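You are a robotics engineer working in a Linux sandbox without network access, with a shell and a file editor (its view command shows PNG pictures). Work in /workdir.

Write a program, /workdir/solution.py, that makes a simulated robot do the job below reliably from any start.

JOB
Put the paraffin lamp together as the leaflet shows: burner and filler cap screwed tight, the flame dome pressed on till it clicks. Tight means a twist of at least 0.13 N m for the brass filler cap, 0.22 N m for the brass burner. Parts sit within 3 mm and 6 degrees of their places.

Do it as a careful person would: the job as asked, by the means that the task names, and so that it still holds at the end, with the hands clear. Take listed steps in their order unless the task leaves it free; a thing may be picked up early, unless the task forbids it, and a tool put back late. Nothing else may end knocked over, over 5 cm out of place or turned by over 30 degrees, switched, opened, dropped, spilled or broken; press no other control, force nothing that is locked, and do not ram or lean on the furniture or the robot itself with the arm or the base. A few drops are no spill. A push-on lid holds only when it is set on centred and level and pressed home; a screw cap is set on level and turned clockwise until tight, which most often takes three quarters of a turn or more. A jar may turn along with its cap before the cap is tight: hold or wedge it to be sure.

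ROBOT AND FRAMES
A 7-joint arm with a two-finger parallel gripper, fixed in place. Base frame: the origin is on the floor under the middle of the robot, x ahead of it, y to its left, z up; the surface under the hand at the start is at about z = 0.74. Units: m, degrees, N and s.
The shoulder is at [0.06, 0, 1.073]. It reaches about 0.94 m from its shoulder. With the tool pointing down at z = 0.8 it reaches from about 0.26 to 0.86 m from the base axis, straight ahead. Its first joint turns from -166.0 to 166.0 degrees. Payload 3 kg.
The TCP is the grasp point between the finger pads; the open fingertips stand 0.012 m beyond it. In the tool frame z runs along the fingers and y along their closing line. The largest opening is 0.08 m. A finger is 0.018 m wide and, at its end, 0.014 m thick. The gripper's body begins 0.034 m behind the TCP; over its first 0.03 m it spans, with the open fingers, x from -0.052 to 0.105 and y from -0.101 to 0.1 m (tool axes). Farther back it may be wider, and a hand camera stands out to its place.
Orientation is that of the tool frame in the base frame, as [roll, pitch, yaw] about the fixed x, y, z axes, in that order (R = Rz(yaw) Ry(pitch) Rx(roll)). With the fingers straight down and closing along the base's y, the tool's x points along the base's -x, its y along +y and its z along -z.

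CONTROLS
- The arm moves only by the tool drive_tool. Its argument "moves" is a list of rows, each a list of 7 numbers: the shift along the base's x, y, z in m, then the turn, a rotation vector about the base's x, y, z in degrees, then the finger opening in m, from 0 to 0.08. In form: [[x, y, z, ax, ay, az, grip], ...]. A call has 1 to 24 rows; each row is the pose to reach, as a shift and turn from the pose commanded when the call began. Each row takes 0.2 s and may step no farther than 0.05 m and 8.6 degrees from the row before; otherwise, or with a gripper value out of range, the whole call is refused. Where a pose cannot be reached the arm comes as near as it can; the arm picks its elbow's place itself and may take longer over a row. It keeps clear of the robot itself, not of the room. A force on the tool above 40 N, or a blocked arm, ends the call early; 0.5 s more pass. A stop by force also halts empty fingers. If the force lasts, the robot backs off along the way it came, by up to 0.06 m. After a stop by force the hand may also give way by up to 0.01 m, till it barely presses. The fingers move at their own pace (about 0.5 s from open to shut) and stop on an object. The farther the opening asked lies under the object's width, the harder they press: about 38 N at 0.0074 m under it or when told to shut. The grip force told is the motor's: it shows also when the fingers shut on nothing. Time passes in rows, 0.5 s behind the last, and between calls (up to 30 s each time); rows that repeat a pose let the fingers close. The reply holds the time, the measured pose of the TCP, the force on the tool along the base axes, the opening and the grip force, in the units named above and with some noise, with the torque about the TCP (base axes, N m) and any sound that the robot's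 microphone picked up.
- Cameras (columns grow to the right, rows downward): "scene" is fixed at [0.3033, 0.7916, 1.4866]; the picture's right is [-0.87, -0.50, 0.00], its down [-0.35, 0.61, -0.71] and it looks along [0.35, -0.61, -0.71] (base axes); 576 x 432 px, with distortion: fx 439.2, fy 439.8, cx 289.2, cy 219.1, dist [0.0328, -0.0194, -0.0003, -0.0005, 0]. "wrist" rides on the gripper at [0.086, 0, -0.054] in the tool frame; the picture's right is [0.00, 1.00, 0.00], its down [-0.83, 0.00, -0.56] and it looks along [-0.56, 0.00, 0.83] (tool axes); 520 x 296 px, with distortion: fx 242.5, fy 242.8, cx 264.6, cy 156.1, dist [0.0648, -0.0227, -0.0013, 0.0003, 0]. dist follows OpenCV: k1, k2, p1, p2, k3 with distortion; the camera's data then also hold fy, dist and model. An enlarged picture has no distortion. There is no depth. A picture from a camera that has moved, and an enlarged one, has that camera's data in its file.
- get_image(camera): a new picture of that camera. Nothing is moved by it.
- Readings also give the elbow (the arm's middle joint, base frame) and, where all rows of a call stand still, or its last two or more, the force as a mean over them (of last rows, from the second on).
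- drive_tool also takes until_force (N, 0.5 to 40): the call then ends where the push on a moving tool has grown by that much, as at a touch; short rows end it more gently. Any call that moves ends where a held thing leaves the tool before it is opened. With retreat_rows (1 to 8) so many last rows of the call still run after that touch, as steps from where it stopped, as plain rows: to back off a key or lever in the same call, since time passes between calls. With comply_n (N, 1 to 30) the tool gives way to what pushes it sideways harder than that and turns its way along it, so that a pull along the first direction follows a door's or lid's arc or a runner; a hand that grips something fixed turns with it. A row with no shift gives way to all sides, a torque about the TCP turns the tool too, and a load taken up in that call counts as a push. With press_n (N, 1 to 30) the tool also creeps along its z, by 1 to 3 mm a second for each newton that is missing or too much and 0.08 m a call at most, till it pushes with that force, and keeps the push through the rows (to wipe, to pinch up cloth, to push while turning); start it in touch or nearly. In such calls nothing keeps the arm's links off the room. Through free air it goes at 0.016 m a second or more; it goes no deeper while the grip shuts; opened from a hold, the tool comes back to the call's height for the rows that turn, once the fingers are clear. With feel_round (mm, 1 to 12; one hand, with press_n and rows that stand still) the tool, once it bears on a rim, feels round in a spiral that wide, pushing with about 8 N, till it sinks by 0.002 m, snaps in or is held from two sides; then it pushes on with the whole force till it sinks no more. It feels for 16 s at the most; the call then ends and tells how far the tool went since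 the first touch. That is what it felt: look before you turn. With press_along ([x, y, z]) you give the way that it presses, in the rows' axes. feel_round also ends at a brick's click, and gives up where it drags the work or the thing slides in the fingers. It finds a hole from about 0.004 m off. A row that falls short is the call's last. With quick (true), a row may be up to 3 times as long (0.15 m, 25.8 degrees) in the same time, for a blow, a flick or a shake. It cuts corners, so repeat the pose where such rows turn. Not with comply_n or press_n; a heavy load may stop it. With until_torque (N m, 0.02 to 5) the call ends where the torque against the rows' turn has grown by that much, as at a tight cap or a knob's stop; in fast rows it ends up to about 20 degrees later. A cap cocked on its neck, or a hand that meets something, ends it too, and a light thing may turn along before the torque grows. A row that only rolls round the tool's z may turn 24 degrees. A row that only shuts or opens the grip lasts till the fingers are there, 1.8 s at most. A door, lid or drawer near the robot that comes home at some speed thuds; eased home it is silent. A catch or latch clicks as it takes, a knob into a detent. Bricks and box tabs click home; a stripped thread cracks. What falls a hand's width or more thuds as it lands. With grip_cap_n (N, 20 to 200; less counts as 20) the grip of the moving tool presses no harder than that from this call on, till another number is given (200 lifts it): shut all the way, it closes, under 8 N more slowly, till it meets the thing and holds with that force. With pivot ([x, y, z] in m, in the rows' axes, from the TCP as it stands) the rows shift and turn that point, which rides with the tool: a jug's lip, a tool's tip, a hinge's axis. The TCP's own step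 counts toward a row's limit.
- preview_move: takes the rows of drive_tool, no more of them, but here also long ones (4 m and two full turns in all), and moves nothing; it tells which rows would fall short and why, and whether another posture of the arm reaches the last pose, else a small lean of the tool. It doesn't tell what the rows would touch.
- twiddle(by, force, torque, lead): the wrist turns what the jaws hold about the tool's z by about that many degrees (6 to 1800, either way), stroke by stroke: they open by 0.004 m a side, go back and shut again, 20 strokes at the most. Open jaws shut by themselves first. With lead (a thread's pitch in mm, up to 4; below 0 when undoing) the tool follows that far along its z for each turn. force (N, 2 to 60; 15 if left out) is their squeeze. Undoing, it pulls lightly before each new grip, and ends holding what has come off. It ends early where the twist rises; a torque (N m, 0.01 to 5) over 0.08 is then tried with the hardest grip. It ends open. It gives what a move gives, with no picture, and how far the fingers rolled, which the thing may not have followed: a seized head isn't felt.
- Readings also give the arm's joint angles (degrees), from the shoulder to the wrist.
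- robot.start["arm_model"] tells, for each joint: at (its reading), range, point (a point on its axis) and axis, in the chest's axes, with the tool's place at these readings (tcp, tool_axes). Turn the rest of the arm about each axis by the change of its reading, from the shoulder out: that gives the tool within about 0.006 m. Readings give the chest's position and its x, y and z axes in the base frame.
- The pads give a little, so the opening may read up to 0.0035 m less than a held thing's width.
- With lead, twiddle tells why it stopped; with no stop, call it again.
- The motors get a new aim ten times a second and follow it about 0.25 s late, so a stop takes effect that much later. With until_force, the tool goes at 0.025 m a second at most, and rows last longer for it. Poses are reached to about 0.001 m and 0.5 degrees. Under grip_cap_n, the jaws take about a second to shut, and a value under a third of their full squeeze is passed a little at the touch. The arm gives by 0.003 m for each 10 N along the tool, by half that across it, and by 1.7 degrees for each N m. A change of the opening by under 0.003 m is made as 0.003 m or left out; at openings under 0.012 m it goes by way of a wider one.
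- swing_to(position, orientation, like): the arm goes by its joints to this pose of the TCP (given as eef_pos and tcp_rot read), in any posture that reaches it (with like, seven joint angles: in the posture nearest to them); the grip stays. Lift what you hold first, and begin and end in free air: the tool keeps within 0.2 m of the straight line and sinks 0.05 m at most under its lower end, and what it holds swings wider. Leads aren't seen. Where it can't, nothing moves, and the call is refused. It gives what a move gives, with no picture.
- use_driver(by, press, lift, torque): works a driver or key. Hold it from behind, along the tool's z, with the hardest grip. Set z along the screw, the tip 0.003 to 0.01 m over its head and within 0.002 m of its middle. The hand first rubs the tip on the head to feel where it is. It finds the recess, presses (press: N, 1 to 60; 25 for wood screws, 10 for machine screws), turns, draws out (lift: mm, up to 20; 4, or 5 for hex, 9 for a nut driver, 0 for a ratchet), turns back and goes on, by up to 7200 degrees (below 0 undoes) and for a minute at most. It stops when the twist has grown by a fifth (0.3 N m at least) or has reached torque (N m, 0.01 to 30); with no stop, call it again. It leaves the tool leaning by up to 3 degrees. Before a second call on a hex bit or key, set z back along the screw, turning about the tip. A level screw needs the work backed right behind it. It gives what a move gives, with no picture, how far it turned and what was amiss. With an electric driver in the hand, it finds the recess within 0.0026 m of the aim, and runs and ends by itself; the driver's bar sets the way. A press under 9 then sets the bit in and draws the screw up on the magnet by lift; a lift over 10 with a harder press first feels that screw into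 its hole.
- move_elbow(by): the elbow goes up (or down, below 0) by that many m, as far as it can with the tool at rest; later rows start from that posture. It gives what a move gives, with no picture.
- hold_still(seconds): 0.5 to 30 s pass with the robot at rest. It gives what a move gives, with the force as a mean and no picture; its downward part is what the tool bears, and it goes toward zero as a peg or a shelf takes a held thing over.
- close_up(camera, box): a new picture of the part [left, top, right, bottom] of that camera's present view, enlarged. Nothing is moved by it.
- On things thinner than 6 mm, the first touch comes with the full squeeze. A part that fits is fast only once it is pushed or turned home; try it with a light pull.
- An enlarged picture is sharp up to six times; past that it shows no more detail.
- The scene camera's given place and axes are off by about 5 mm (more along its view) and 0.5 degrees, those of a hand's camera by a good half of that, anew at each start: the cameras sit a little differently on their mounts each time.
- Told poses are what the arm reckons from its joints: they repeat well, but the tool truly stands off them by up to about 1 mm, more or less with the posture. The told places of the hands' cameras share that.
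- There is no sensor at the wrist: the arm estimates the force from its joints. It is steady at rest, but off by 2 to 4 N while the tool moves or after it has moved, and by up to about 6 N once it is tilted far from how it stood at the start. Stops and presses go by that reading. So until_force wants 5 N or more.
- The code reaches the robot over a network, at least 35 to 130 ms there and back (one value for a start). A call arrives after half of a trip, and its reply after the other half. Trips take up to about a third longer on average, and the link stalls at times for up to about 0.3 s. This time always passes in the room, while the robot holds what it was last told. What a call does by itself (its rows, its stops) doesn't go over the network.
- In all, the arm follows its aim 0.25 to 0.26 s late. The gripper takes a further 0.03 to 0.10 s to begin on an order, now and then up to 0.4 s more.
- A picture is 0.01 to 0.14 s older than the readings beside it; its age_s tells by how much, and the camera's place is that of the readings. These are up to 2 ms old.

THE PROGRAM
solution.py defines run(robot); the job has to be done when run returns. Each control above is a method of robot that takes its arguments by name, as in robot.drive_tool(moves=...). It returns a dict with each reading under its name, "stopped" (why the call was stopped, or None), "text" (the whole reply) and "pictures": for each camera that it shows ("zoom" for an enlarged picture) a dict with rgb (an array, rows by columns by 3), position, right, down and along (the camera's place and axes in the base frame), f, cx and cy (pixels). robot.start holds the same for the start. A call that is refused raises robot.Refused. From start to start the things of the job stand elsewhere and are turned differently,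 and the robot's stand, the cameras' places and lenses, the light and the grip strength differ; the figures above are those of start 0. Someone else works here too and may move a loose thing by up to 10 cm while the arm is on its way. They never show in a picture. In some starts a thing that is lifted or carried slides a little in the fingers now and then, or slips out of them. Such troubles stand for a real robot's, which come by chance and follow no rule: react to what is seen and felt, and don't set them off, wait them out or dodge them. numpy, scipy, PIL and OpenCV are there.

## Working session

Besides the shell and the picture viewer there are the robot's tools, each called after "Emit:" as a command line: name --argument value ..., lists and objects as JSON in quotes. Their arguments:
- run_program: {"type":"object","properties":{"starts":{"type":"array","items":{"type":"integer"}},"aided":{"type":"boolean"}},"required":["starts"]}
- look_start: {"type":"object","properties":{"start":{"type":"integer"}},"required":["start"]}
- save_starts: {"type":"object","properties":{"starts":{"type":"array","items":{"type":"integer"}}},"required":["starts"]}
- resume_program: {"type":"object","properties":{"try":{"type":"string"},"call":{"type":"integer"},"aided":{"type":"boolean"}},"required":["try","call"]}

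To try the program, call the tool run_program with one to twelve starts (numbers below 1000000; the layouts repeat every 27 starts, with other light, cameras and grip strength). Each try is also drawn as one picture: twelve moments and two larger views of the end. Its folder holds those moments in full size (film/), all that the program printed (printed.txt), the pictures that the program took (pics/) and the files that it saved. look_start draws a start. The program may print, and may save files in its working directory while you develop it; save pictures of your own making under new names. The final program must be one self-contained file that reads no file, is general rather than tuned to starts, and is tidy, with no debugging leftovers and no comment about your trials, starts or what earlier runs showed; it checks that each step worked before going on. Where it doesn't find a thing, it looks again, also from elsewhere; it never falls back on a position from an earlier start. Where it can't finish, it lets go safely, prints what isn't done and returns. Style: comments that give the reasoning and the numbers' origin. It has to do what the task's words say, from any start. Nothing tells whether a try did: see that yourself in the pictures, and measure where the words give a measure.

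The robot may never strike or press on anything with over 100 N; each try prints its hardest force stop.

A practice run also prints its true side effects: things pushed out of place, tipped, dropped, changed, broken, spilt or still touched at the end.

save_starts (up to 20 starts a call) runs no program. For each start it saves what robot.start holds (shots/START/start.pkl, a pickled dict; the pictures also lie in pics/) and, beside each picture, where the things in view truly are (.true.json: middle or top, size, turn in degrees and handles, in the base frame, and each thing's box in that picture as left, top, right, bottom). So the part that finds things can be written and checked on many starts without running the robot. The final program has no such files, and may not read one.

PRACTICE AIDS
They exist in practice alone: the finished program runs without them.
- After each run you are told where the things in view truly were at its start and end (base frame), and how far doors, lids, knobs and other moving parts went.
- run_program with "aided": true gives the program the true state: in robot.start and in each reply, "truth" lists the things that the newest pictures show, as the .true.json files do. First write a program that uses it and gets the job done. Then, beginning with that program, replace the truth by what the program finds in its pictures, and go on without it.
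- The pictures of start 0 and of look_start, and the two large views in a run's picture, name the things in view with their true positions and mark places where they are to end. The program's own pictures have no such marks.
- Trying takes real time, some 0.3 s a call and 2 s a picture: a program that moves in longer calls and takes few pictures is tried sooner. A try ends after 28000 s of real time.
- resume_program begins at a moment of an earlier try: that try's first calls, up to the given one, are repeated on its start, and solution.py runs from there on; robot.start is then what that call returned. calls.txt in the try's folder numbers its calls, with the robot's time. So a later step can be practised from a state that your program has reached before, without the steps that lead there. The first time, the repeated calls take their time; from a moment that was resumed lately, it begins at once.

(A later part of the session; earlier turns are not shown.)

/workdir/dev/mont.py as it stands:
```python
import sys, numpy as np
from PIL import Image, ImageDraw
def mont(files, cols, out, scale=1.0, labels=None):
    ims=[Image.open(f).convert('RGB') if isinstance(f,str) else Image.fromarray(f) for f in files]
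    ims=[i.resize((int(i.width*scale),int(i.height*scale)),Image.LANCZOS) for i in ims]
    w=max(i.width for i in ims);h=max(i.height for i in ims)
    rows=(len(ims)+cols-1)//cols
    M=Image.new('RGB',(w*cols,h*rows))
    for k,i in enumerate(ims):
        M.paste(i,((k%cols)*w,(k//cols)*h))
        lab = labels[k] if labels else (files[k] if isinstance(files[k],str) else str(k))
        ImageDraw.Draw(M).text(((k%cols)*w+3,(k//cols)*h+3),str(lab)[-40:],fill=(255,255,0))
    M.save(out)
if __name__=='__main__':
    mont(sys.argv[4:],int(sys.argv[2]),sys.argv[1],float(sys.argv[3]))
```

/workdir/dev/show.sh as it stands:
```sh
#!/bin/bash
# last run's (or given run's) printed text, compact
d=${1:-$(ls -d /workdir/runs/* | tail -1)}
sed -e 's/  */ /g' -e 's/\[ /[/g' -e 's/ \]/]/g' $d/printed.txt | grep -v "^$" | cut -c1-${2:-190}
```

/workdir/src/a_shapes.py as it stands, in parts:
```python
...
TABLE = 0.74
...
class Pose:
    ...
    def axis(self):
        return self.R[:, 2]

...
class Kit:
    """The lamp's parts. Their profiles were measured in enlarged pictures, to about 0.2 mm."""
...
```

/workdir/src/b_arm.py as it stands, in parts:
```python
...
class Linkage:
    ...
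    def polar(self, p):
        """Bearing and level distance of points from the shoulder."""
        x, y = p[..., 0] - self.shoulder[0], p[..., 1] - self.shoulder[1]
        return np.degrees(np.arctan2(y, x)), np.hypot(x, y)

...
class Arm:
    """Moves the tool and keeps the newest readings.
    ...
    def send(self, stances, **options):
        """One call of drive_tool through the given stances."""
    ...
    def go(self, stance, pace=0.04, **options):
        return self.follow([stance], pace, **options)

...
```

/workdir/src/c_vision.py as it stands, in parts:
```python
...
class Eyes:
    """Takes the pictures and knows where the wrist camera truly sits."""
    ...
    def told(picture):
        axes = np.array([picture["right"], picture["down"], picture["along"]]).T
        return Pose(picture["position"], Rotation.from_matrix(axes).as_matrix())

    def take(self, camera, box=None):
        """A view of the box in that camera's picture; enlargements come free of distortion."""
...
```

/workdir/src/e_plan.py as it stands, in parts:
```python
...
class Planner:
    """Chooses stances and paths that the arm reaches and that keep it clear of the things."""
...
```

```bash
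cd /workdir && dev/show.sh | grep -v -e " measure " -e " held " -e " grasp " -e "stopped in row"
```

```text
 [#36 ov42] calibrated 0.91 [1.74, -0.41, 0.13] [-0.22, 0.41, -0.08] [577. 149.8 740.1] [622.5 122.5 820.2]
== red washer call 36 t=23.8
 [#44 ov44] touch at [0.2 -0.4 0.4 0.1 0. -0.1]
 [#48 ov45] gripped 26.200000000000003 0.7 [-0.3 0.3 0.3 0.1 0.2 0.1]
 [#50 ov47] in hand [-1.6 -0.2 13.] seen [0. -0. -0.] [0.1 -0.2 -0.]
 [#58 ov50] over [-0.1 -0.2 0.1 -0.1 0.1 -0.] TRUE [622, 121] y72 t0 z838 TRUE ?
 [#59 ov50] down True [-0.3 0.2 -0.6 -0.1 0.1 -0.] [0.8, 0.7, 1.7] TRUE [622, 123] y77 t2 z820
 [#64 ov51] inspect red washer [622.6 122.3 820.6] off [0.1 -0.2 0.3] tilt 0.1 share 0.95 TRUE [622, 123] y77 t0 z820
== filler cap call 64 t=55.3
 [#75 ov54] gripped 24.299999999999997 22.7 [-0. 0.6 0.2 0. 0.1 0.1]
 [#77 ov56] in hand [-0.1 -0.2 15.1] seen [-0.3 0. 0.1] [0.1 -0.4 -0.]
 [#85 ov59] over [-0.2 -0.1 0. -0.3 -0.1 -0.] TRUE [622, 122] y-82 t0 z838 TRUE ?
 [#86 ov59] down False [-0.2 0.2 4.7 -0.3 -0. -0.] [0.3, 1.4, 1.2] TRUE [622, 122] y-80 t0 z828
 [#91 ov60] inspect filler cap [622.6 122.1 828.2] off [0.3 -0.2 4.] tilt 0.0 share 0.85 TRUE [622, 122] y-79 t0 z828
 [#91 ov60] sweep 212.26863893899835 -97.73136106100165
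 [#92 ov61] left 4.18 [0.1 -0.1 0.] share 0.81 TRUE [622, 122] y-79 t0 z828 TRUE [576, 150] y-31 t0 z740
 [#98 ov61] stroke 310 [-0.3 -0. -1.4] [-3.8, -1.6, 4.3] 18.1
 [#101 ov62] left 3.16 [0. -0. 0.] share 0.57 TRUE [622, 122] y-23 t0 z827 TRUE [577, 150] y-31 t0 z740
 [#106 ov62] stroke 310 [-0.1 0.9 -1.9] [-1.5, 0.9, 5.0] 17.9
 [#109 ov63] left 1.92 [0.1 -0.1 0.] share 0.70 TRUE [622, 122] y28 t0 z826 TRUE [577, 150] y-31 t0 z740
 [#114 ov63] stroke 310 [-0.3 0.3 -2.2] [-2.3, 1.9, 3.9] 19.2
 [#117 ov64] left 0.75 [0.2 -0. 0.] share 0.62 TRUE [622, 122] y77 t0 z825 TRUE [577, 150] y-31 t0 z740
 [#122 ov64] stroke 219 [0.1 -0.8 -3.4] [1.3, 0.1, 3.2] 19.3
 [#125 ov65] left 0.13 [0. -0. 0.] share 0.39 TRUE [622, 122] y-84 t0 z824 TRUE [577, 150] y-31 t0 z740
== down filler cap call 125 t=129.7
 [#126 ov65] sweep 212.26863893899835 -97.73136106100165
 #130 twiddle t=148.4 p=[0.6225, 0.1221, 0.8405] F=[0.2, 0.7, -0.8] M=[0.05, 0.09, -0.04] o=0.0378 g=0.1 | fingers rolled: 2.0 / strokes: 2 / stopped: the twist at the wrist rose to the torq
 [#130 ov65] twiddled [0.1 -0.2 1.1 -11.7 0. 0.2] TRUE [622, 122] y-84 t0 z824 TRUE [577, 150] y-31 t0 z740
 [#134 ov66] inspect filler cap [623.3 121.9 823.8] off [0.9 -0.4 -0.5] tilt 1.4 share 0.81 TRUE [622, 122] y-84 t0 z824
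== wick tube call 134 t=151.2
 #136 move_elbow t=154.8 p=[0.7438, 0.1549, 0.8676] F=[1.2, 1.2, -2.0] M=[-0.04, 0.06, -0.29] o=0.0794 g=0.0 | out of reach, approached as far as the arm can: row 1
 [#145 ov69] gripped 12.0 30.7 [0.3 0.3 0.3 0. -0.1 0.2]
 [#147 ov71] in hand [-2. -0.3 58.3] seen [0.9 -0. -0.5] [0.2 0.4 0.]
 [#150 ov72] SLID
 [#156 ov74] over [-0.2 -0.1 -0.4 0.2 0.2 -0.1] TRUE [577, 150] y27 t3 z835 TRUE [577, 150] y-31 t0 z740
 [#158 ov74] down False [-0.2 0.5 2.1 -0.3 -0.1 0.2] [0.1, 0.3, 1.4] TRUE [577, 151] y27 t3 z794
 [#160 ov74] pressed [-0.1 0.4 2.1 -0.3 -0.1 0.2] [-0.4, 0.2, 3.5] TRUE [578, 150] y27 t3 z794
 [#165 ov75] inspect wick tube [578.2 149.8 795.] off [0.1 0.1 0.9] tilt 0.6 share 0.88 TRUE [577, 150] y27 t0 z794
== cork washer call 165 t=186.0
 [#172 ov77] touch at [0.8 -0.2 0.4 0.2 0.2 -0.2]
 [#176 ov78] gripped 40.5 17.5 [-0.7 0.2 0.3 -0.3 -0.1 0.1]
 [#178 ov80] in hand [-1. -0.1 12.7] seen [0.5 0. -0.4] [0. 0.2 -0.]
 [#187 ov83] over [-0.4 0.1 -0.1 0.1 -0. 0.1] TRUE [577, 149] y-122 t0 z873 TRUE [577, 150] y-31 t0 z740
 [#189 ov83] down True [-0. 0.5 4.1 0.2 -0. 0.2] [1.4, 0.4, 1.4] TRUE [577, 149] y-122 t0 z824
 [#194 ov84] inspect cork washer [577.5 148.5 820.3] off [-0.2 -0.9 0.2] tilt 0.2 share 0.96 TRUE [577, 149] y-123 t0 z820
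== burner call 194 t=215.9
 [#204 ov87] gripped 27.400000000000002 22.9 [-0.2 -0. -0.2 -0.1 0.1 -0.1]
 [#206 ov89] in hand [-1.3 -0.2 34.3] seen [0.3 -0.2 -0.2] [0.4 0.1 -0.]
 [#214 ov92] over [0.3 0.1 -0.2 -0.2 0.1 0.1] TRUE [577, 149] y-137 t0 z873 TRUE [577, 150] y-31 t0 z740
 [#216 ov92] down False [-0.1 0.5 6.1 -0.2 0.1 0.1] [0.6, 0.5, -0.3] TRUE [577, 150] y-131 t0 z830
 [#218 ov92] pressed [-0.1 0.5 6. -0.2 0.1 0.] [-1.5, 2.2, 1.6] TRUE [577, 150] y-131 t0 z830
 [#223 ov93] inspect burner [577.6 149.3 830.1] off [-0.4 -0.4 6.] tilt 0.2 share 0.91 TRUE [577, 150] y-131 t0 z830
 [#223 ov93] sweep 216.1096362896462 -93.8903637103538
 [#224 ov94] left 5.57 [-0.3 -0. 0.] share 0.84 TRUE [577, 150] y-131 t0 z830 TRUE [577, 150] y-31 t0 z740
 [#230 ov94] stroke 310 [-0.5 1. -2.7] [-4.9, 3.5, 4.1] 19.5
 [#233 ov95] left 4.42 [-0.1 -0.1 0.] share 0.92 TRUE [577, 150] y-79 t0 z828 TRUE [577, 150] y-31 t0 z740
 [#238 ov95] stroke 310 [-0.6 1.4 -3.3] [-2.6, 3.4, 4.7] 18.8
 [#241 ov96] left 2.65 [0. -0.1 0.] share 0.90 TRUE [577, 150] y-18 t0 z827 TRUE [577, 150] y-31 t0 z740
 [#246 ov96] stroke 310 [-0.5 0.4 -2.9] [-2.7, 1.5, 4.9] 18.8
 [#249 ov97] left 1.18 [0.1 -0.1 0.] share 0.85 TRUE [577, 150] y53 t0 z825 TRUE [577, 150] y-31 t0 z740
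 [#254 ov97] stroke 310 [-0.3 -0.1 -3.3] [-6.1, -0.8, 6.7] 19.5
 [#257 ov98] left -0.05 [0.1 0. 0.] share 0.88 TRUE [577, 150] y-150 t0 z824 TRUE [577, 150] y-32 t0 z740
== down burner call 257 t=303.5
 [#258 ov98] sweep 206.1096362896462 86.1096362896462
 #262 twiddle t=323.1 p=[0.5778, 0.1501, 0.8457] F=[1.5, -1.1, 0.1] M=[0.16, 0.24, -0.32] o=0.0635 g=0.1 | fingers rolled: 1.0 / strokes: 2 / stopped: the twist at the wrist rose to the torq
 [#262 ov98] twiddled [-0.2 0.5 -1.4 -10.6 0. -0.2] TRUE [577, 150] y-151 t0 z824 TRUE [577, 150] y-33 t0 z740
 [#266 ov99] inspect burner [577.8 149.7 824.] off [-0.2 0. -0.1] tilt 0.1 share 0.92 TRUE [577, 150] y-151 t0 z824
== shade ring call 266 t=326.2
 [#276 ov102] gripped 0.9 38.0 [0.2 -0. 0.5 0.2 0.1 0.3]
 [#278 ov104] in hand [-3.3 66.7 17.3] seen [0.2 -0.1 -0.2] [0. -0. 0.]
 [#281 ov105] SLID
 [#287 ov107] over [0.3 0.1 -0.2 0.2 0. -0.1] TRUE [578, 149] y78 t0 z872 TRUE [577, 150] y-151 t0 z824
 [#289 ov107] down True [-0.3 0.1 -0.5 0.2 0.1 -0.1] [0.8, 0.7, 0.2] TRUE [577, 149] y77 t0 z843
 [#294 ov108] inspect shade ring [577.8 148.9 843.8] off [-0.1 -0.7 -0.4] tilt 0.1 share 0.82 TRUE [577, 149] y77 t0 z844
== chimney holder call 294 t=355.2
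 [#304 ov111] gripped 55.5 22.6 [0.3 0.1 0.2 -0.2 0. 0.2]
 [#306 ov113] in hand [-0.9 -0.2 13.8] seen [0.2 -0. -0.1] [0.2 0.2 0.]
 [#314 ov116] over [0.3 -0.2 0.3 0.2 -0.1 -0.1] TRUE [578, 149] y41 t0 z873 TRUE [577, 150] y-151 t0 z824
 [#315 ov116] down True [-0.4 0.5 0. 0.2 -0.1 -0.1] [0.7, 0.5, 2.1] TRUE [577, 149] y41 t0 z848
 [#320 ov117] inspect chimney holder [577.8 149.1 848.] off [-0.1 -0.6 -0.1] tilt 0.2 share 0.98 TRUE [577, 149] y41 t0 z848
== flame dome call 320 t=382.9
 [#330 ov120] gripped 31.2 22.6 [0.4 0.1 0.3 -0.1 0.2 -0.1]
 [#332 ov122] in hand [-0.9 -0.2 19.9] seen [0.6 -0. -0.4] [-0. 0. 0.]
 [#341 ov125] over [-0. 0.2 -0.3 0.1 -0. 0.1] TRUE [577, 149] y63 t0 z873 TRUE [577, 150] y-151 t0 z824
 [#342 ov125] down False [0.3 0.3 1.3 0.1 -0. -0.] [0.1, 0.1, 0.2] TRUE [577, 150] y66 t0 z860
 [#344 ov125] pressed [0.2 0.6 0.4 0.1 -0. -0.1] [1.4, 0.3, 1.9] TRUE [577, 150] y70 t0 z860
 [#349 ov126] inspect flame dome [577.6 149.5 859.7] off [-0.3 -0.4 1.6] tilt 0.1 share 0.99 TRUE [577, 150] y70 t0 z860
 [#352 ov126] pressed [0.4 -0.1 0.9 -0. 0.1 -0.1] [-1.1, 0.9, 2.4]
 [#356 ov127] inspect flame dome [577.8 149.6 858.8] off [-0.1 -0.2 0.7] tilt 0.1 share 0.98 TRUE [577, 150] y70 t0 z858
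== glass chimney call 356 t=420.7
 [#366 ov130] gripped 38.199999999999996 18.3 [-0.1 0.2 -0.1 -0.1 -0.2 -0.1]
 [#368 ov132] in hand [-0.7 0.4 124.7] seen [0.3 0. -0.4] [-0. -0. 0.]
 [#374 ov134] SLID
 [#376 ov135] over [0.4 0.1 -0.1 0.1 -0.1 0.] TRUE [578, 149] y164 t1 z878 TRUE [577, 149] y41 t0 z848
 [#377 ov135] down True [0.1 -0. -0.5 0.2 -0.1 0.] [-0.1, 0.7, 1.1] TRUE [578, 149] y164 t1 z852
 [#382 ov136] inspect glass chimney [578.6 148.9 852.5] off [0.9 -0.2 0.4] tilt 0.1 share 0.74 TRUE [578, 150] y164 t0 z852
== shade call 382 t=446.8
 [#392 ov139] gripped 56.2 22.5 [0.3 0.7 0.1 -0.1 -0. -0.1]
 [#394 ov141] in hand [-79. -0.2 50.2] seen [0.1 0. 0.] [-0. 0.1 -0.]
 [#402 ov144] over [0.2 0. 0.2 0.2 -0.1 0.2] TRUE [578, 150] y-154 t0 z996 TRUE [577, 149] y78 t0 z844
 [#407 ov144] down True [0.7 0.1 -0.2 -0.3 0.1 0.1] [-1.0, 4.2, -1.3] TRUE [578, 150] y-155 t0 z848
 [#412 ov145] inspect shade [579. 148.6 848.1] off [1.1 -1.8 -0.1] tilt 1.2 share 0.94 TRUE [578, 150] y-155 t0 z848
real 758 s, cpu 20 s
```

```bash
cd /workdir && dev/show.sh runs/016_start0 330 | grep -e heard -e "#35[0-3] " ; dev/show.sh runs/016_start0 | awk '/== red/,/over/' | grep -e measure -e held -e grasp; dev/show.sh runs/016_start0 | awk '/== wick/,/over/' | grep -e measure -e held -e grasp;  dev/show.sh runs/016_start0 | awk '/== shade ring/,/over/' | grep -e measure -e held -e grasp; dev/show.sh runs/016_start0 | awk '/== glass/,/over/' | grep -e measure -e held -e grasp; python3 dev/mont.py /tmp/m.png 3 1 runs/016_start0/ov/0{71,72,73}.jpg runs/016_start0/ov/{102,103,105,132,134,145}.jpg && echo ok
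```

```text
 #352 drive_tool t=417.4 p=[0.5783, 0.1497, 0.893] F=[-1.1, 0.9, 2.4] M=[0.02, 0.14, 0.06] o=0.0 g=25.8 | heard: snap / stopped in row 16: the force on the tool changed by as much as was asked
 [#352 ov126] pressed [0.4 -0.1 0.9 -0. 0.1 -0.1] [-1.1, 0.9, 2.4]
 [#36 ov42] grasp red washer [790. -194. 752.5 165.1 0. -0.]
 [#40 ov43] measure red washer [790.9 -194.7 740.1] moved [0.9 -0.7 0.] share 0.97 TRUE [790, -194] y175 t0 z740
 [#41 ov44] measure red washer [790.7 -194.3 740.1] moved [-0.1 0.4 0.] share 0.98 TRUE [790, -194] y175 t0 z740
 [#47 ov45] measure red washer [790. -194.2 740.1] moved [-0.7 0.1 0.] share 0.80 TRUE [790, -194] y175 t0 z740
 [#50 ov46] measure red washer [790. -194.3 740.1] moved [0.1 -0.1 0.] share 1.00 TRUE [790, -194] y175 t0 z740
 [#53 ov48] held red washer [-0.4 -0. 0.2] [0.5 -0.2 0.] moved 0.08 share 0.99 o 26.2 [788.8 -193.2] 779.5 TRUE [790, -194] y175 t1 z780
 [#56 ov49] held red washer [-0.1 -0. 0.] [0.5 0.1 0.] moved 0.07 share 0.87 o 26.2 [622.4 122.5] 859.1 TRUE [622, 121] y72 t1 z859
 [#57 ov50] measure filler neck [622.5 122.6 820.2] moved [0. 0.1 0.] share 0.91 TRUE ?
 [#134 ov66] grasp wick tube [744. 155. 798.1 192.8 0. -0.]
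 [#138 ov67] measure wick tube [745.5 154.6 740.1] moved [1.5 -0.4 0.] share 0.83 TRUE [744, 155] y153 t0 z740
 [#139 ov68] measure wick tube [745.4 154.7 740.1] moved [-0. 0.1 0.] share 0.84 TRUE [744, 155] y153 t0 z740
 [#144 ov69] measure wick tube [745.4 154.5 740.1] moved [-0. -0.1 0.] share 0.85 TRUE [744, 155] y153 t0 z740
 [#147 ov70] measure wick tube [745.2 154.6 740.1] moved [-0.2 0.1 0.] share 0.70 TRUE [744, 155] y153 t0 z740
 [#150 ov72] held wick tube [-0.8 0.1 -1.7] [-0.1 -2.9 -0.] moved 0.82 share 0.83 o 12.0 [743.4 154.7] 779.8 TRUE [744, 155] y153 t0 z780
 [#154 ov73] held wick tube [0. -0. -0.1] [0. -0.2 0.] moved 0.09 share 0.89 o 12.0 [577.2 150.3] 859.2 TRUE [577, 151] y27 t3 z857
 [#155 ov74] measure tank [578. 149.7 740.1] moved [1.1 -0.1 0.] share 0.93 TRUE [577, 150] y-31 t0 z740
 [#266 ov99] grasp shade ring [822.2 31.2 756.8 177.3 0. -0.]
 [#269 ov100] measure shade ring [820.3 -35.8 740.1] moved [1.3 0.2 0.] share 0.76 TRUE [819, -36] y-170 t0 z740
 [#270 ov101] measure shade ring [820.4 -36. 740.1] moved [0.1 -0.1 -0.] share 0.76 TRUE [819, -36] y-170 t0 z740
 [#275 ov102] measure shade ring [820. -36. 740.1] moved [-0.4 -0. 0.] share 0.82 TRUE [819, -36] y-170 t0 z740
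 [#278 ov103] measure shade ring [818.9 -35.7 740.1] moved [-1.1 0.3 0.] share 0.84 TRUE [818, -35] y-171 t0 z740
 [#281 ov105] held shade ring [0. -0.1 0.7] [0.6 0.1 0.] moved 0.78 share 0.83 o 0.9 [817. -35.6] 780.0 TRUE [818, -36] y-171 t1 z778
 [#284 ov106] held shade ring [-0. -0. 0.2] [0.2 0. 0.] moved 0.23 share 0.83 o 0.9 [577.5 150.] 893.7 TRUE [577, 149] y78 t0 z893
 [#286 ov107] measure burner [577.9 149.6 824.1] moved [-0.1 0. -0.] share 0.92 TRUE [577, 150] y-151 t0 z824
 [#356 ov127] grasp glass chimney [768. 318. 865.1 54.2 0. -0.]
 [#359 ov128] measure glass chimney [768. 317.1 740.1] moved [-0. -0.9 -0.] share 0.77 TRUE [768, 318] y162 t0 z740
 [#360 ov129] measure glass chimney [768.3 317.3 740.1] moved [0.3 0.1 0.] share 0.79 TRUE [768, 318] y162 t0 z740
 [#365 ov130] measure glass chimney [768.6 317.6 740.1] moved [0.3 0.3 0.] share 0.80 TRUE [768, 318] y162 t0 z740
 [#368 ov131] measure glass chimney [768.9 317.4 740.1] moved [0.4 -0.2 0.] share 0.78 TRUE [768, 318] y162 t0 z740
 [#371 ov133] held glass chimney [-0.1 -0. 0.1] [0. 0. -0.] moved 0.07 share 0.72 o 38.2 [768.8 317.7] 779.7 TRUE [768, 317] y162 t0 z780
 [#374 ov134] held glass chimney [2. -0. 0.6] [0. 1.1 -0.] moved 1.16 share 0.65 o 38.2 [578.3 149.8] 898.9 TRUE [578, 149] y164 t0 z899
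 [#375 ov135] measure chimney holder [577.8 149.1 848.1] moved [-0.1 -0.6 -0.] share 0.87 TRUE [577, 149] y41 t0 z848
ok
```

View /tmp/m.png

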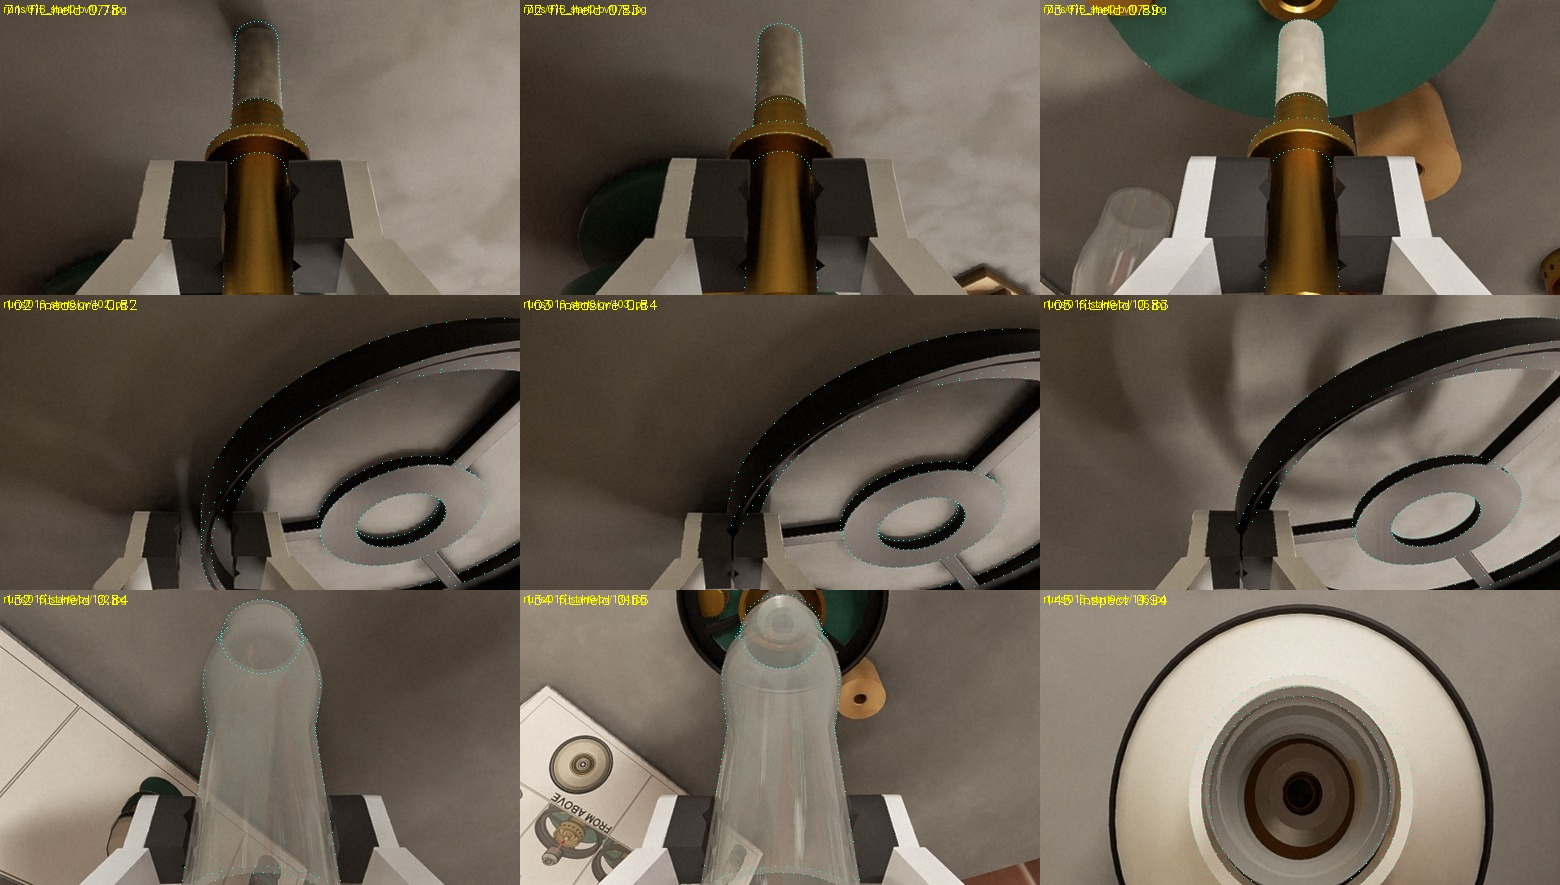

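```bash
cd /workdir && python3 - <<'E'
import json,glob,pickle,numpy as np,sys
sys.path.insert(0,'dev')
from mont import mont
for s in range(20):
    st=pickle.load(open('shots/%d/start.pkl'%s,'rb'))
    T={}
    for f in glob.glob('shots/%d/pics/*.true.json'%s):
        d=json.load(open(f)); d=d if isinstance(d,list) else d.get('things',d)
        for t in d: T[t['name']]=t
    P=np.array([t['centre'][:2] for n,t in T.items() if 'leaflet' not in n])-[0.06,0]
    b=np.degrees(np.arctan2(P[:,1],P[:,0])); r=np.hypot(*P.T)
    e=np.array(st['eef_pos'])-[0.06,0,0]
    tk=np.array(T['paraffin lamp tank']['centre'][:2])-[0.06,0]
    L=T.get('paraffin lamp leaflet')
    print(s,len(P),'start b%.0f r%.2f z%.2f'%(np.degrees(np.arctan2(e[1],e[0])),np.hypot(e[0],e[1]),e[2]),'tank b%.0f r%.2f'%(np.degrees(np.arctan2(tk[1],tk[0])),np.hypot(*tk)),'b %.0f..%.0f r %.2f..%.2f'%(b.min(),b.max(),r.min(),r.max()),'dmax %.2f'%np.hypot(*(P-tk).T).max(),L and (L['centre'][:2],L['yaw']))
mont(['shots/%d/pics/000_scene.png'%s for s in range(20)],5,'/tmp/m.png',0.6,list(range(20)))
E
```

```text
0 13 start b27 r0.34 z1.08 tank b16 r0.54 b -30..48 r 0.47..0.78 dmax 0.44 None
1 12 start b-33 r0.40 z1.03 tank b19 r0.66 b -19..46 r 0.41..0.76 dmax 0.43 None
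2 13 start b23 r0.48 z1.04 tank b6 r0.63 b -36..37 r 0.33..0.74 dmax 0.46 None
3 12 start b1 r0.46 z1.08 tank b18 r0.54 b -23..50 r 0.54..0.86 dmax 0.49 None
4 12 start b-31 r0.36 z1.11 tank b6 r0.74 b -35..35 r 0.47..0.77 dmax 0.49 None
5 13 start b-45 r0.38 z1.06 tank b-42 r0.45 b -80..-9 r 0.45..0.79 dmax 0.46 None
6 13 start b12 r0.44 z1.04 tank b5 r0.65 b -33..38 r 0.58..0.83 dmax 0.48 None
7 12 start b-26 r0.43 z1.05 tank b10 r0.67 b -21..49 r 0.43..0.82 dmax 0.52 None
8 12 start b51 r0.45 z1.06 tank b21 r0.63 b -13..54 r 0.34..0.84 dmax 0.47 None
9 12 start b-31 r0.40 z1.09 tank b13 r0.65 b -19..40 r 0.41..0.83 dmax 0.44 None
10 13 start b18 r0.43 z1.02 tank b8 r0.58 b -30..45 r 0.40..0.73 dmax 0.41 None
11 12 start b-28 r0.44 z1.12 tank b11 r0.71 b -28..38 r 0.46..0.83 dmax 0.45 None
12 12 start b53 r0.44 z1.12 tank b27 r0.55 b -19..50 r 0.47..0.80 dmax 0.57 None
13 12 start b-3 r0.39 z1.08 tank b24 r0.59 b -15..59 r 0.39..0.80 dmax 0.43 None
14 13 start b2 r0.46 z1.06 tank b12 r0.41 b -35..45 r 0.41..0.76 dmax 0.48 None
15 13 start b1 r0.36 z1.07 tank b15 r0.69 b -40..41 r 0.39..0.85 dmax 0.57 None
16 11 start b31 r0.35 z1.12 tank b8 r0.69 b -24..34 r 0.43..0.88 dmax 0.42 None
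17 13 start b12 r0.35 z1.12 tank b2 r0.70 b -35..47 r 0.41..0.77 dmax 0.53 None
18 13 start b21 r0.37 z1.04 tank b16 r0.71 b -29..35 r 0.41..0.88 dmax 0.52 None
19 12 start b-27 r0.46 z1.12 tank b6 r0.69 b -27..47 r 0.40..0.82 dmax 0.45 None
```

View /tmp/m.png

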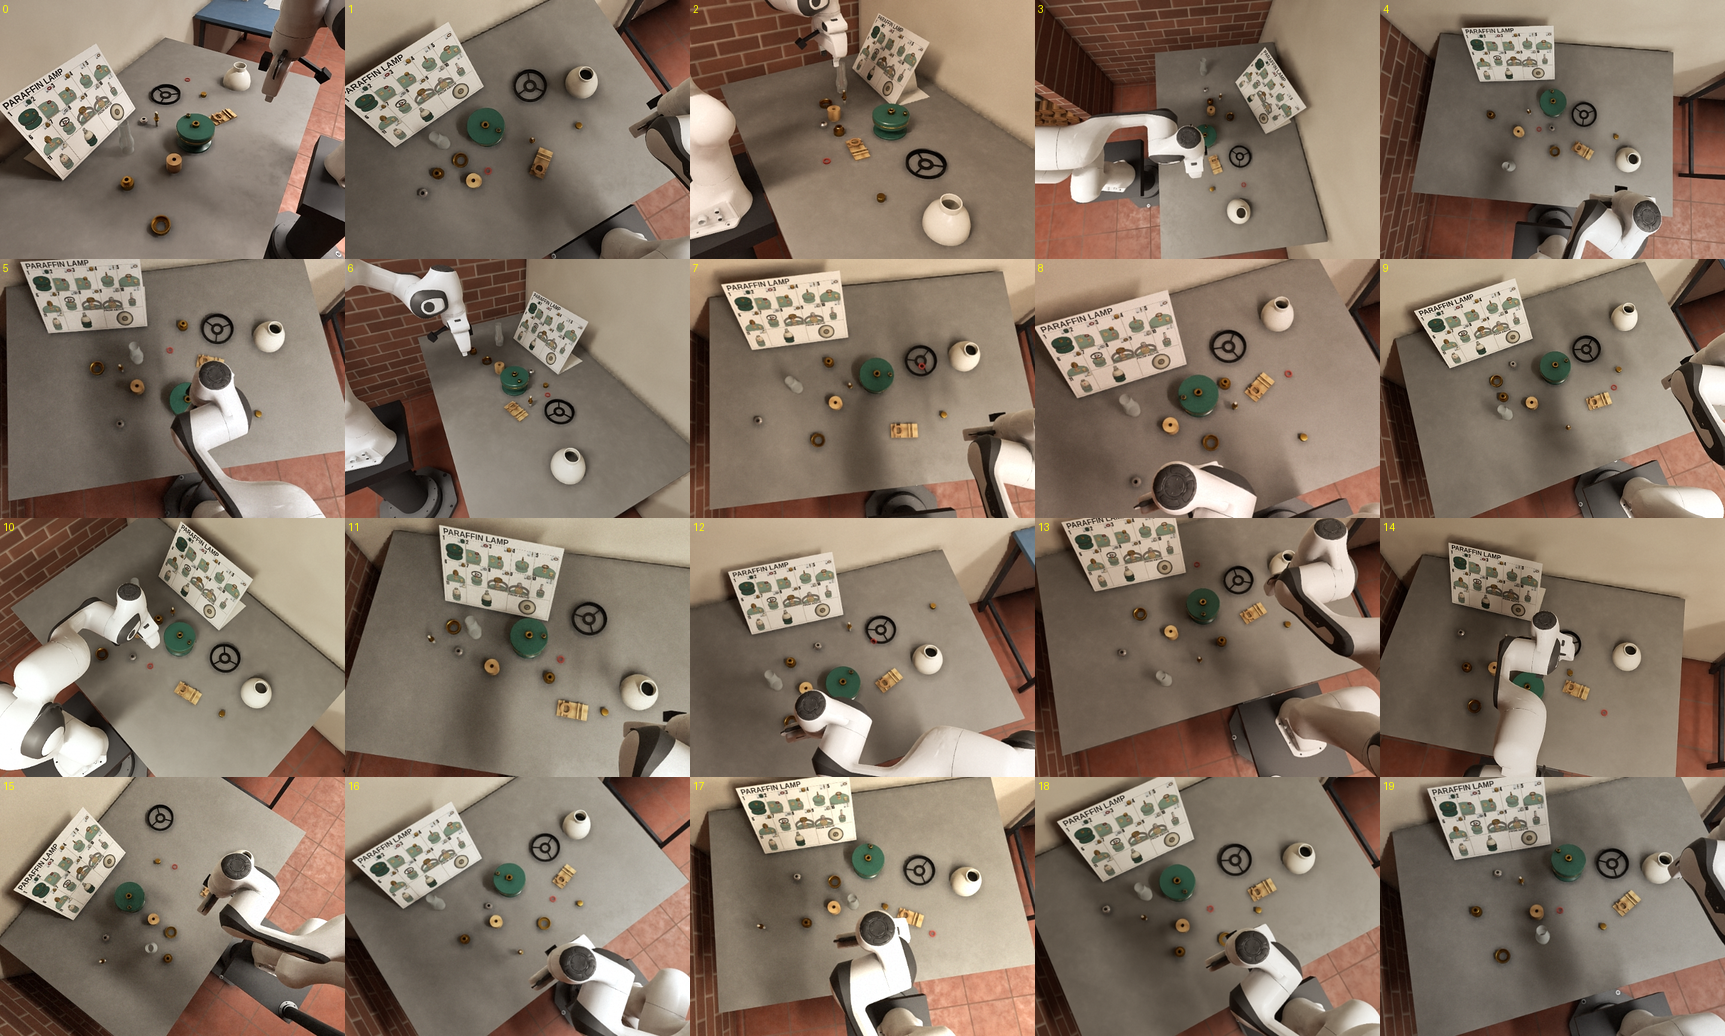

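```bash
cd /workdir && python3 - <<'E'
import json,glob,pickle,numpy as np,sys
out=[]
for s in range(20):
    st=pickle.load(open('shots/%d/start.pkl'%s,'rb'))
    T={}
    for f in glob.glob('shots/%d/pics/*.true.json'%s):
        d=json.load(open(f)); d=d if isinstance(d,list) else d.get('things',d)
        for t in d: T[t['name']]=t
    c=st['pictures']['scene']; p=np.array(c['position']); a=np.array(c['along']); q=p+a*(0.74-p[2])/a[2]
    P=np.array([t['centre'][:2] for n,t in T.items()])-[0.06,0]
    b=np.degrees(np.arctan2(P[:,1],P[:,0])); b0=np.degrees(np.arctan2(q[1],q[0]-0.06))
    out.append('%d: %.0f r%.2f (%.0f..%.0f)'%(s,b0,np.hypot(q[0]-.06,q[1]),b.min()-b0,b.max()-b0))
print('; '.join(out))
E
cat src/a_shapes.py src/b_arm.py src/c_vision.py src/e_plan.py - > solution.py <<'E'

import pickle
def run(robot):
    arm=Arm(robot); kit=Kit(); eyes=Eyes(robot,arm); pl=Planner(arm,kit)
    c=eyes.told(eyes.lenses['scene']); q=c.p+c.axis*(TABLE-c.p[2])/c.axis[2]
    b0=arm.linkage.polar(q)[0]
    views=[]; T={}
    def keep(tag,v):
        ok,j=cv2.imencode('.png',v.rgb)
        views.append((tag,dict(png=j,f=v.f,cx=v.centre[0],cy=v.centre[1]),(v.camera.p,v.camera.R),None if v.tool is None else (v.tool.p,v.tool.R)))
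    offs=[-30,0,30]
    if arm.linkage.polar(arm.tool.p)[0]>b0: offs=offs[::-1]
    arm.go(np.r_[arm.aim[:2],1.16,arm.aim[3:]])
    for k,o in enumerate(offs):
        a=np.radians(b0+o)
        st=np.r_[arm.linkage.shoulder[:2]+0.5*np.array([np.cos(a),np.sin(a)]),1.16,b0+o,0,12]
        arm.go(st); arm.send([arm.aim])
        for t in arm.reply.get('truth',[]): T[t['name']]=t
        keep(('wrist',k,'all'),eyes.take('wrist'))
        for i in range(3):
            for j in range(3):
                keep(('wrist',k,(i,j)),eyes.take('wrist',[i*160,j*91,i*160+200,j*91+114]))
        if k!=1: keep(('scene',k,'all'),eyes.take('scene'))
        r=robot.hold_still(seconds=0.5)
        for t in r.get('truth',[]): T[t['name']]=t
    for t in robot.start['truth']: T.setdefault(t['name'],t)
    pickle.dump((views,T),open('survey.pkl','wb'))
E
```

```text
0: 13 r0.63 (-43..35); 1: 12 r0.57 (-31..34); 2: 12 r0.55 (-48..25); 3: 21 r0.58 (-44..29); 4: 6 r0.60 (-41..29); 5: -37 r0.52 (-44..28); 6: 3 r0.65 (-35..35); 7: 18 r0.64 (-38..32); 8: 18 r0.64 (-31..36); 9: 18 r0.59 (-38..21); 10: 8 r0.53 (-38..37); 11: 15 r0.69 (-43..23); 12: 11 r0.66 (-30..39); 13: 36 r0.45 (-51..24); 14: 2 r0.62 (-37..43); 15: 11 r0.50 (-51..30); 16: 15 r0.58 (-39..20); 17: 9 r0.51 (-45..37); 18: 14 r0.56 (-43..21); 19: 19 r0.57 (-46..28)
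```

Emit:
run_program --starts '[0,5]' --aided true

```text
start 0: the program ran to its end; ended at 16 s after 45 calls; force stops 0; side effects: none; picture: runs/017_start0/film.png
truly, at the start (base frame, m): paraffin lamp tank middle [0.576, 0.15, 0.787], turned -31.0 degrees; small red washer middle [0.79, -0.194, 0.742], turned 175.0 degrees; wick tube middle [0.744, 0.155, 0.777], turned 153.0 degrees; cork washer middle [0.546, -0.006, 0.756], turned -119.0 degrees; shade ring middle [0.819, -0.036, 0.747], turned -170.0 degrees; chimney holder middle [0.506, 0.504, 0.748], turned 43.0 degrees; glass chimney middle [0.768, 0.318, 0.81], turned 162.0 degrees; lamp shade middle [0.572, -0.291, 0.789], turned -150.0 degrees; brass filler cap middle [0.666, -0.118, 0.748], turned -85.0 degrees; brass burner middle [0.676, 0.44, 0.757], turned -138.0 degrees; steel flame dome middle [0.8, 0.166, 0.751], turned 50.0 degrees; wick block middle [0.58, 0.3, 0.763], turned -90.0 degrees; washer board middle [0.533, -0.028, 0.747], turned -119.0 degrees
truly, at the end (base frame, m): paraffin lamp tank middle [0.576, 0.15, 0.787], turned -31.0 degrees; small red washer middle [0.79, -0.194, 0.742], turned 175.0 degrees; wick tube middle [0.744, 0.155, 0.777], turned 153.0 degrees; cork washer middle [0.546, -0.006, 0.756], turned -119.0 degrees; shade ring middle [0.819, -0.036, 0.747], turned -170.0 degrees; chimney holder middle [0.506, 0.504, 0.748], turned 43.0 degrees; glass chimney middle [0.768, 0.318, 0.81], turned 162.0 degrees; lamp shade middle [0.572, -0.291, 0.789], turned -150.0 degrees; brass filler cap middle [0.666, -0.118, 0.748], turned -85.0 degrees; brass burner middle [0.676, 0.44, 0.757], turned -138.0 degrees; steel flame dome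 middle [0.8, 0.166, 0.751], turned 50.0 degrees; washer board middle [0.533, -0.028, 0.747], turned -119.0 degrees

start 5: the program ran to its end; ended at 18 s after 43 calls; force stops 0; side effects: none; picture: runs/017_start5/film.png
truly, at the start (base frame, m): paraffin lamp tank middle [0.39, -0.301, 0.787], turned -141.0 degrees; small red washer middle [0.583, -0.446, 0.742], turned -79.0 degrees; wick tube middle [0.686, -0.253, 0.777], turned 149.0 degrees; cork washer middle [0.436, -0.49, 0.756], turned -155.0 degrees; shade ring middle [0.479, -0.647, 0.747], turned -151.0 degrees; chimney holder middle [0.773, -0.199, 0.748], turned -54.0 degrees; glass chimney middle [0.668, -0.333, 0.81], turned 126.0 degrees; lamp shade middle [0.281, -0.745, 0.789], turned 90.0 degrees; brass filler cap middle [0.136, -0.44, 0.748], turned 53.0 degrees; brass burner middle [0.604, -0.566, 0.757], turned -74.0 degrees; steel flame dome middle [0.552, -0.076, 0.751], turned 101.0 degrees; wick block middle [0.587, -0.233, 0.763], turned -135.0 degrees; washer board middle [0.414, -0.501, 0.747], turned -155.0 degrees
truly, at the end (base frame, m): paraffin lamp tank middle [0.39, -0.301, 0.787], turned -141.0 degrees; small red washer middle [0.583, -0.446, 0.742], turned -79.0 degrees; wick tube middle [0.686, -0.253, 0.777], turned 149.0 degrees; cork washer middle [0.436, -0.49, 0.756], turned -155.0 degrees; shade ring middle [0.479, -0.647, 0.747], turned -151.0 degrees; chimney holder middle [0.773, -0.199, 0.748], turned -54.0 degrees; glass chimney middle [0.668, -0.333, 0.81], turned 126.0 degrees; lamp shade middle [0.281, -0.745, 0.789], turned 90.0 degrees; brass filler cap middle [0.136, -0.44, 0.748], turned 53.0 degrees; brass burner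 middle [0.604, -0.566, 0.757], turned -74.0 degrees; steel flame dome middle [0.552, -0.076, 0.751], turned 101.0 degrees; wick block middle [0.587, -0.233, 0.763], turned -135.0 degrees
```

```bash
cd /workdir && python3 - <<'E'
import pickle,glob,cv2,sys
sys.path.insert(0,'dev')
from mont import mont
ims=[]
for f in sorted(glob.glob('runs/*/survey.pkl')):
    V,T=pickle.load(open(f,'rb')); print(f,len(V),list(T))
    ims+=[cv2.imdecode(v[1]['png'],1) for v in V if v[0][0]=='wrist' and v[0][2]=='all']
mont(ims,3,'/tmp/m.png',1)
E
```

```text
runs/017_start0/survey.pkl 32 ['paraffin lamp tank', 'small red washer', 'wick tube', 'cork washer', 'shade ring', 'chimney holder', 'glass chimney', 'lamp shade', 'brass filler cap', 'brass burner', 'steel flame dome', 'wick block', 'washer board']
runs/017_start5/survey.pkl 32 ['paraffin lamp tank', 'small red washer', 'wick tube', 'cork washer', 'shade ring', 'chimney holder', 'glass chimney', 'lamp shade', 'brass filler cap', 'brass burner', 'steel flame dome', 'washer board', 'wick block']
```

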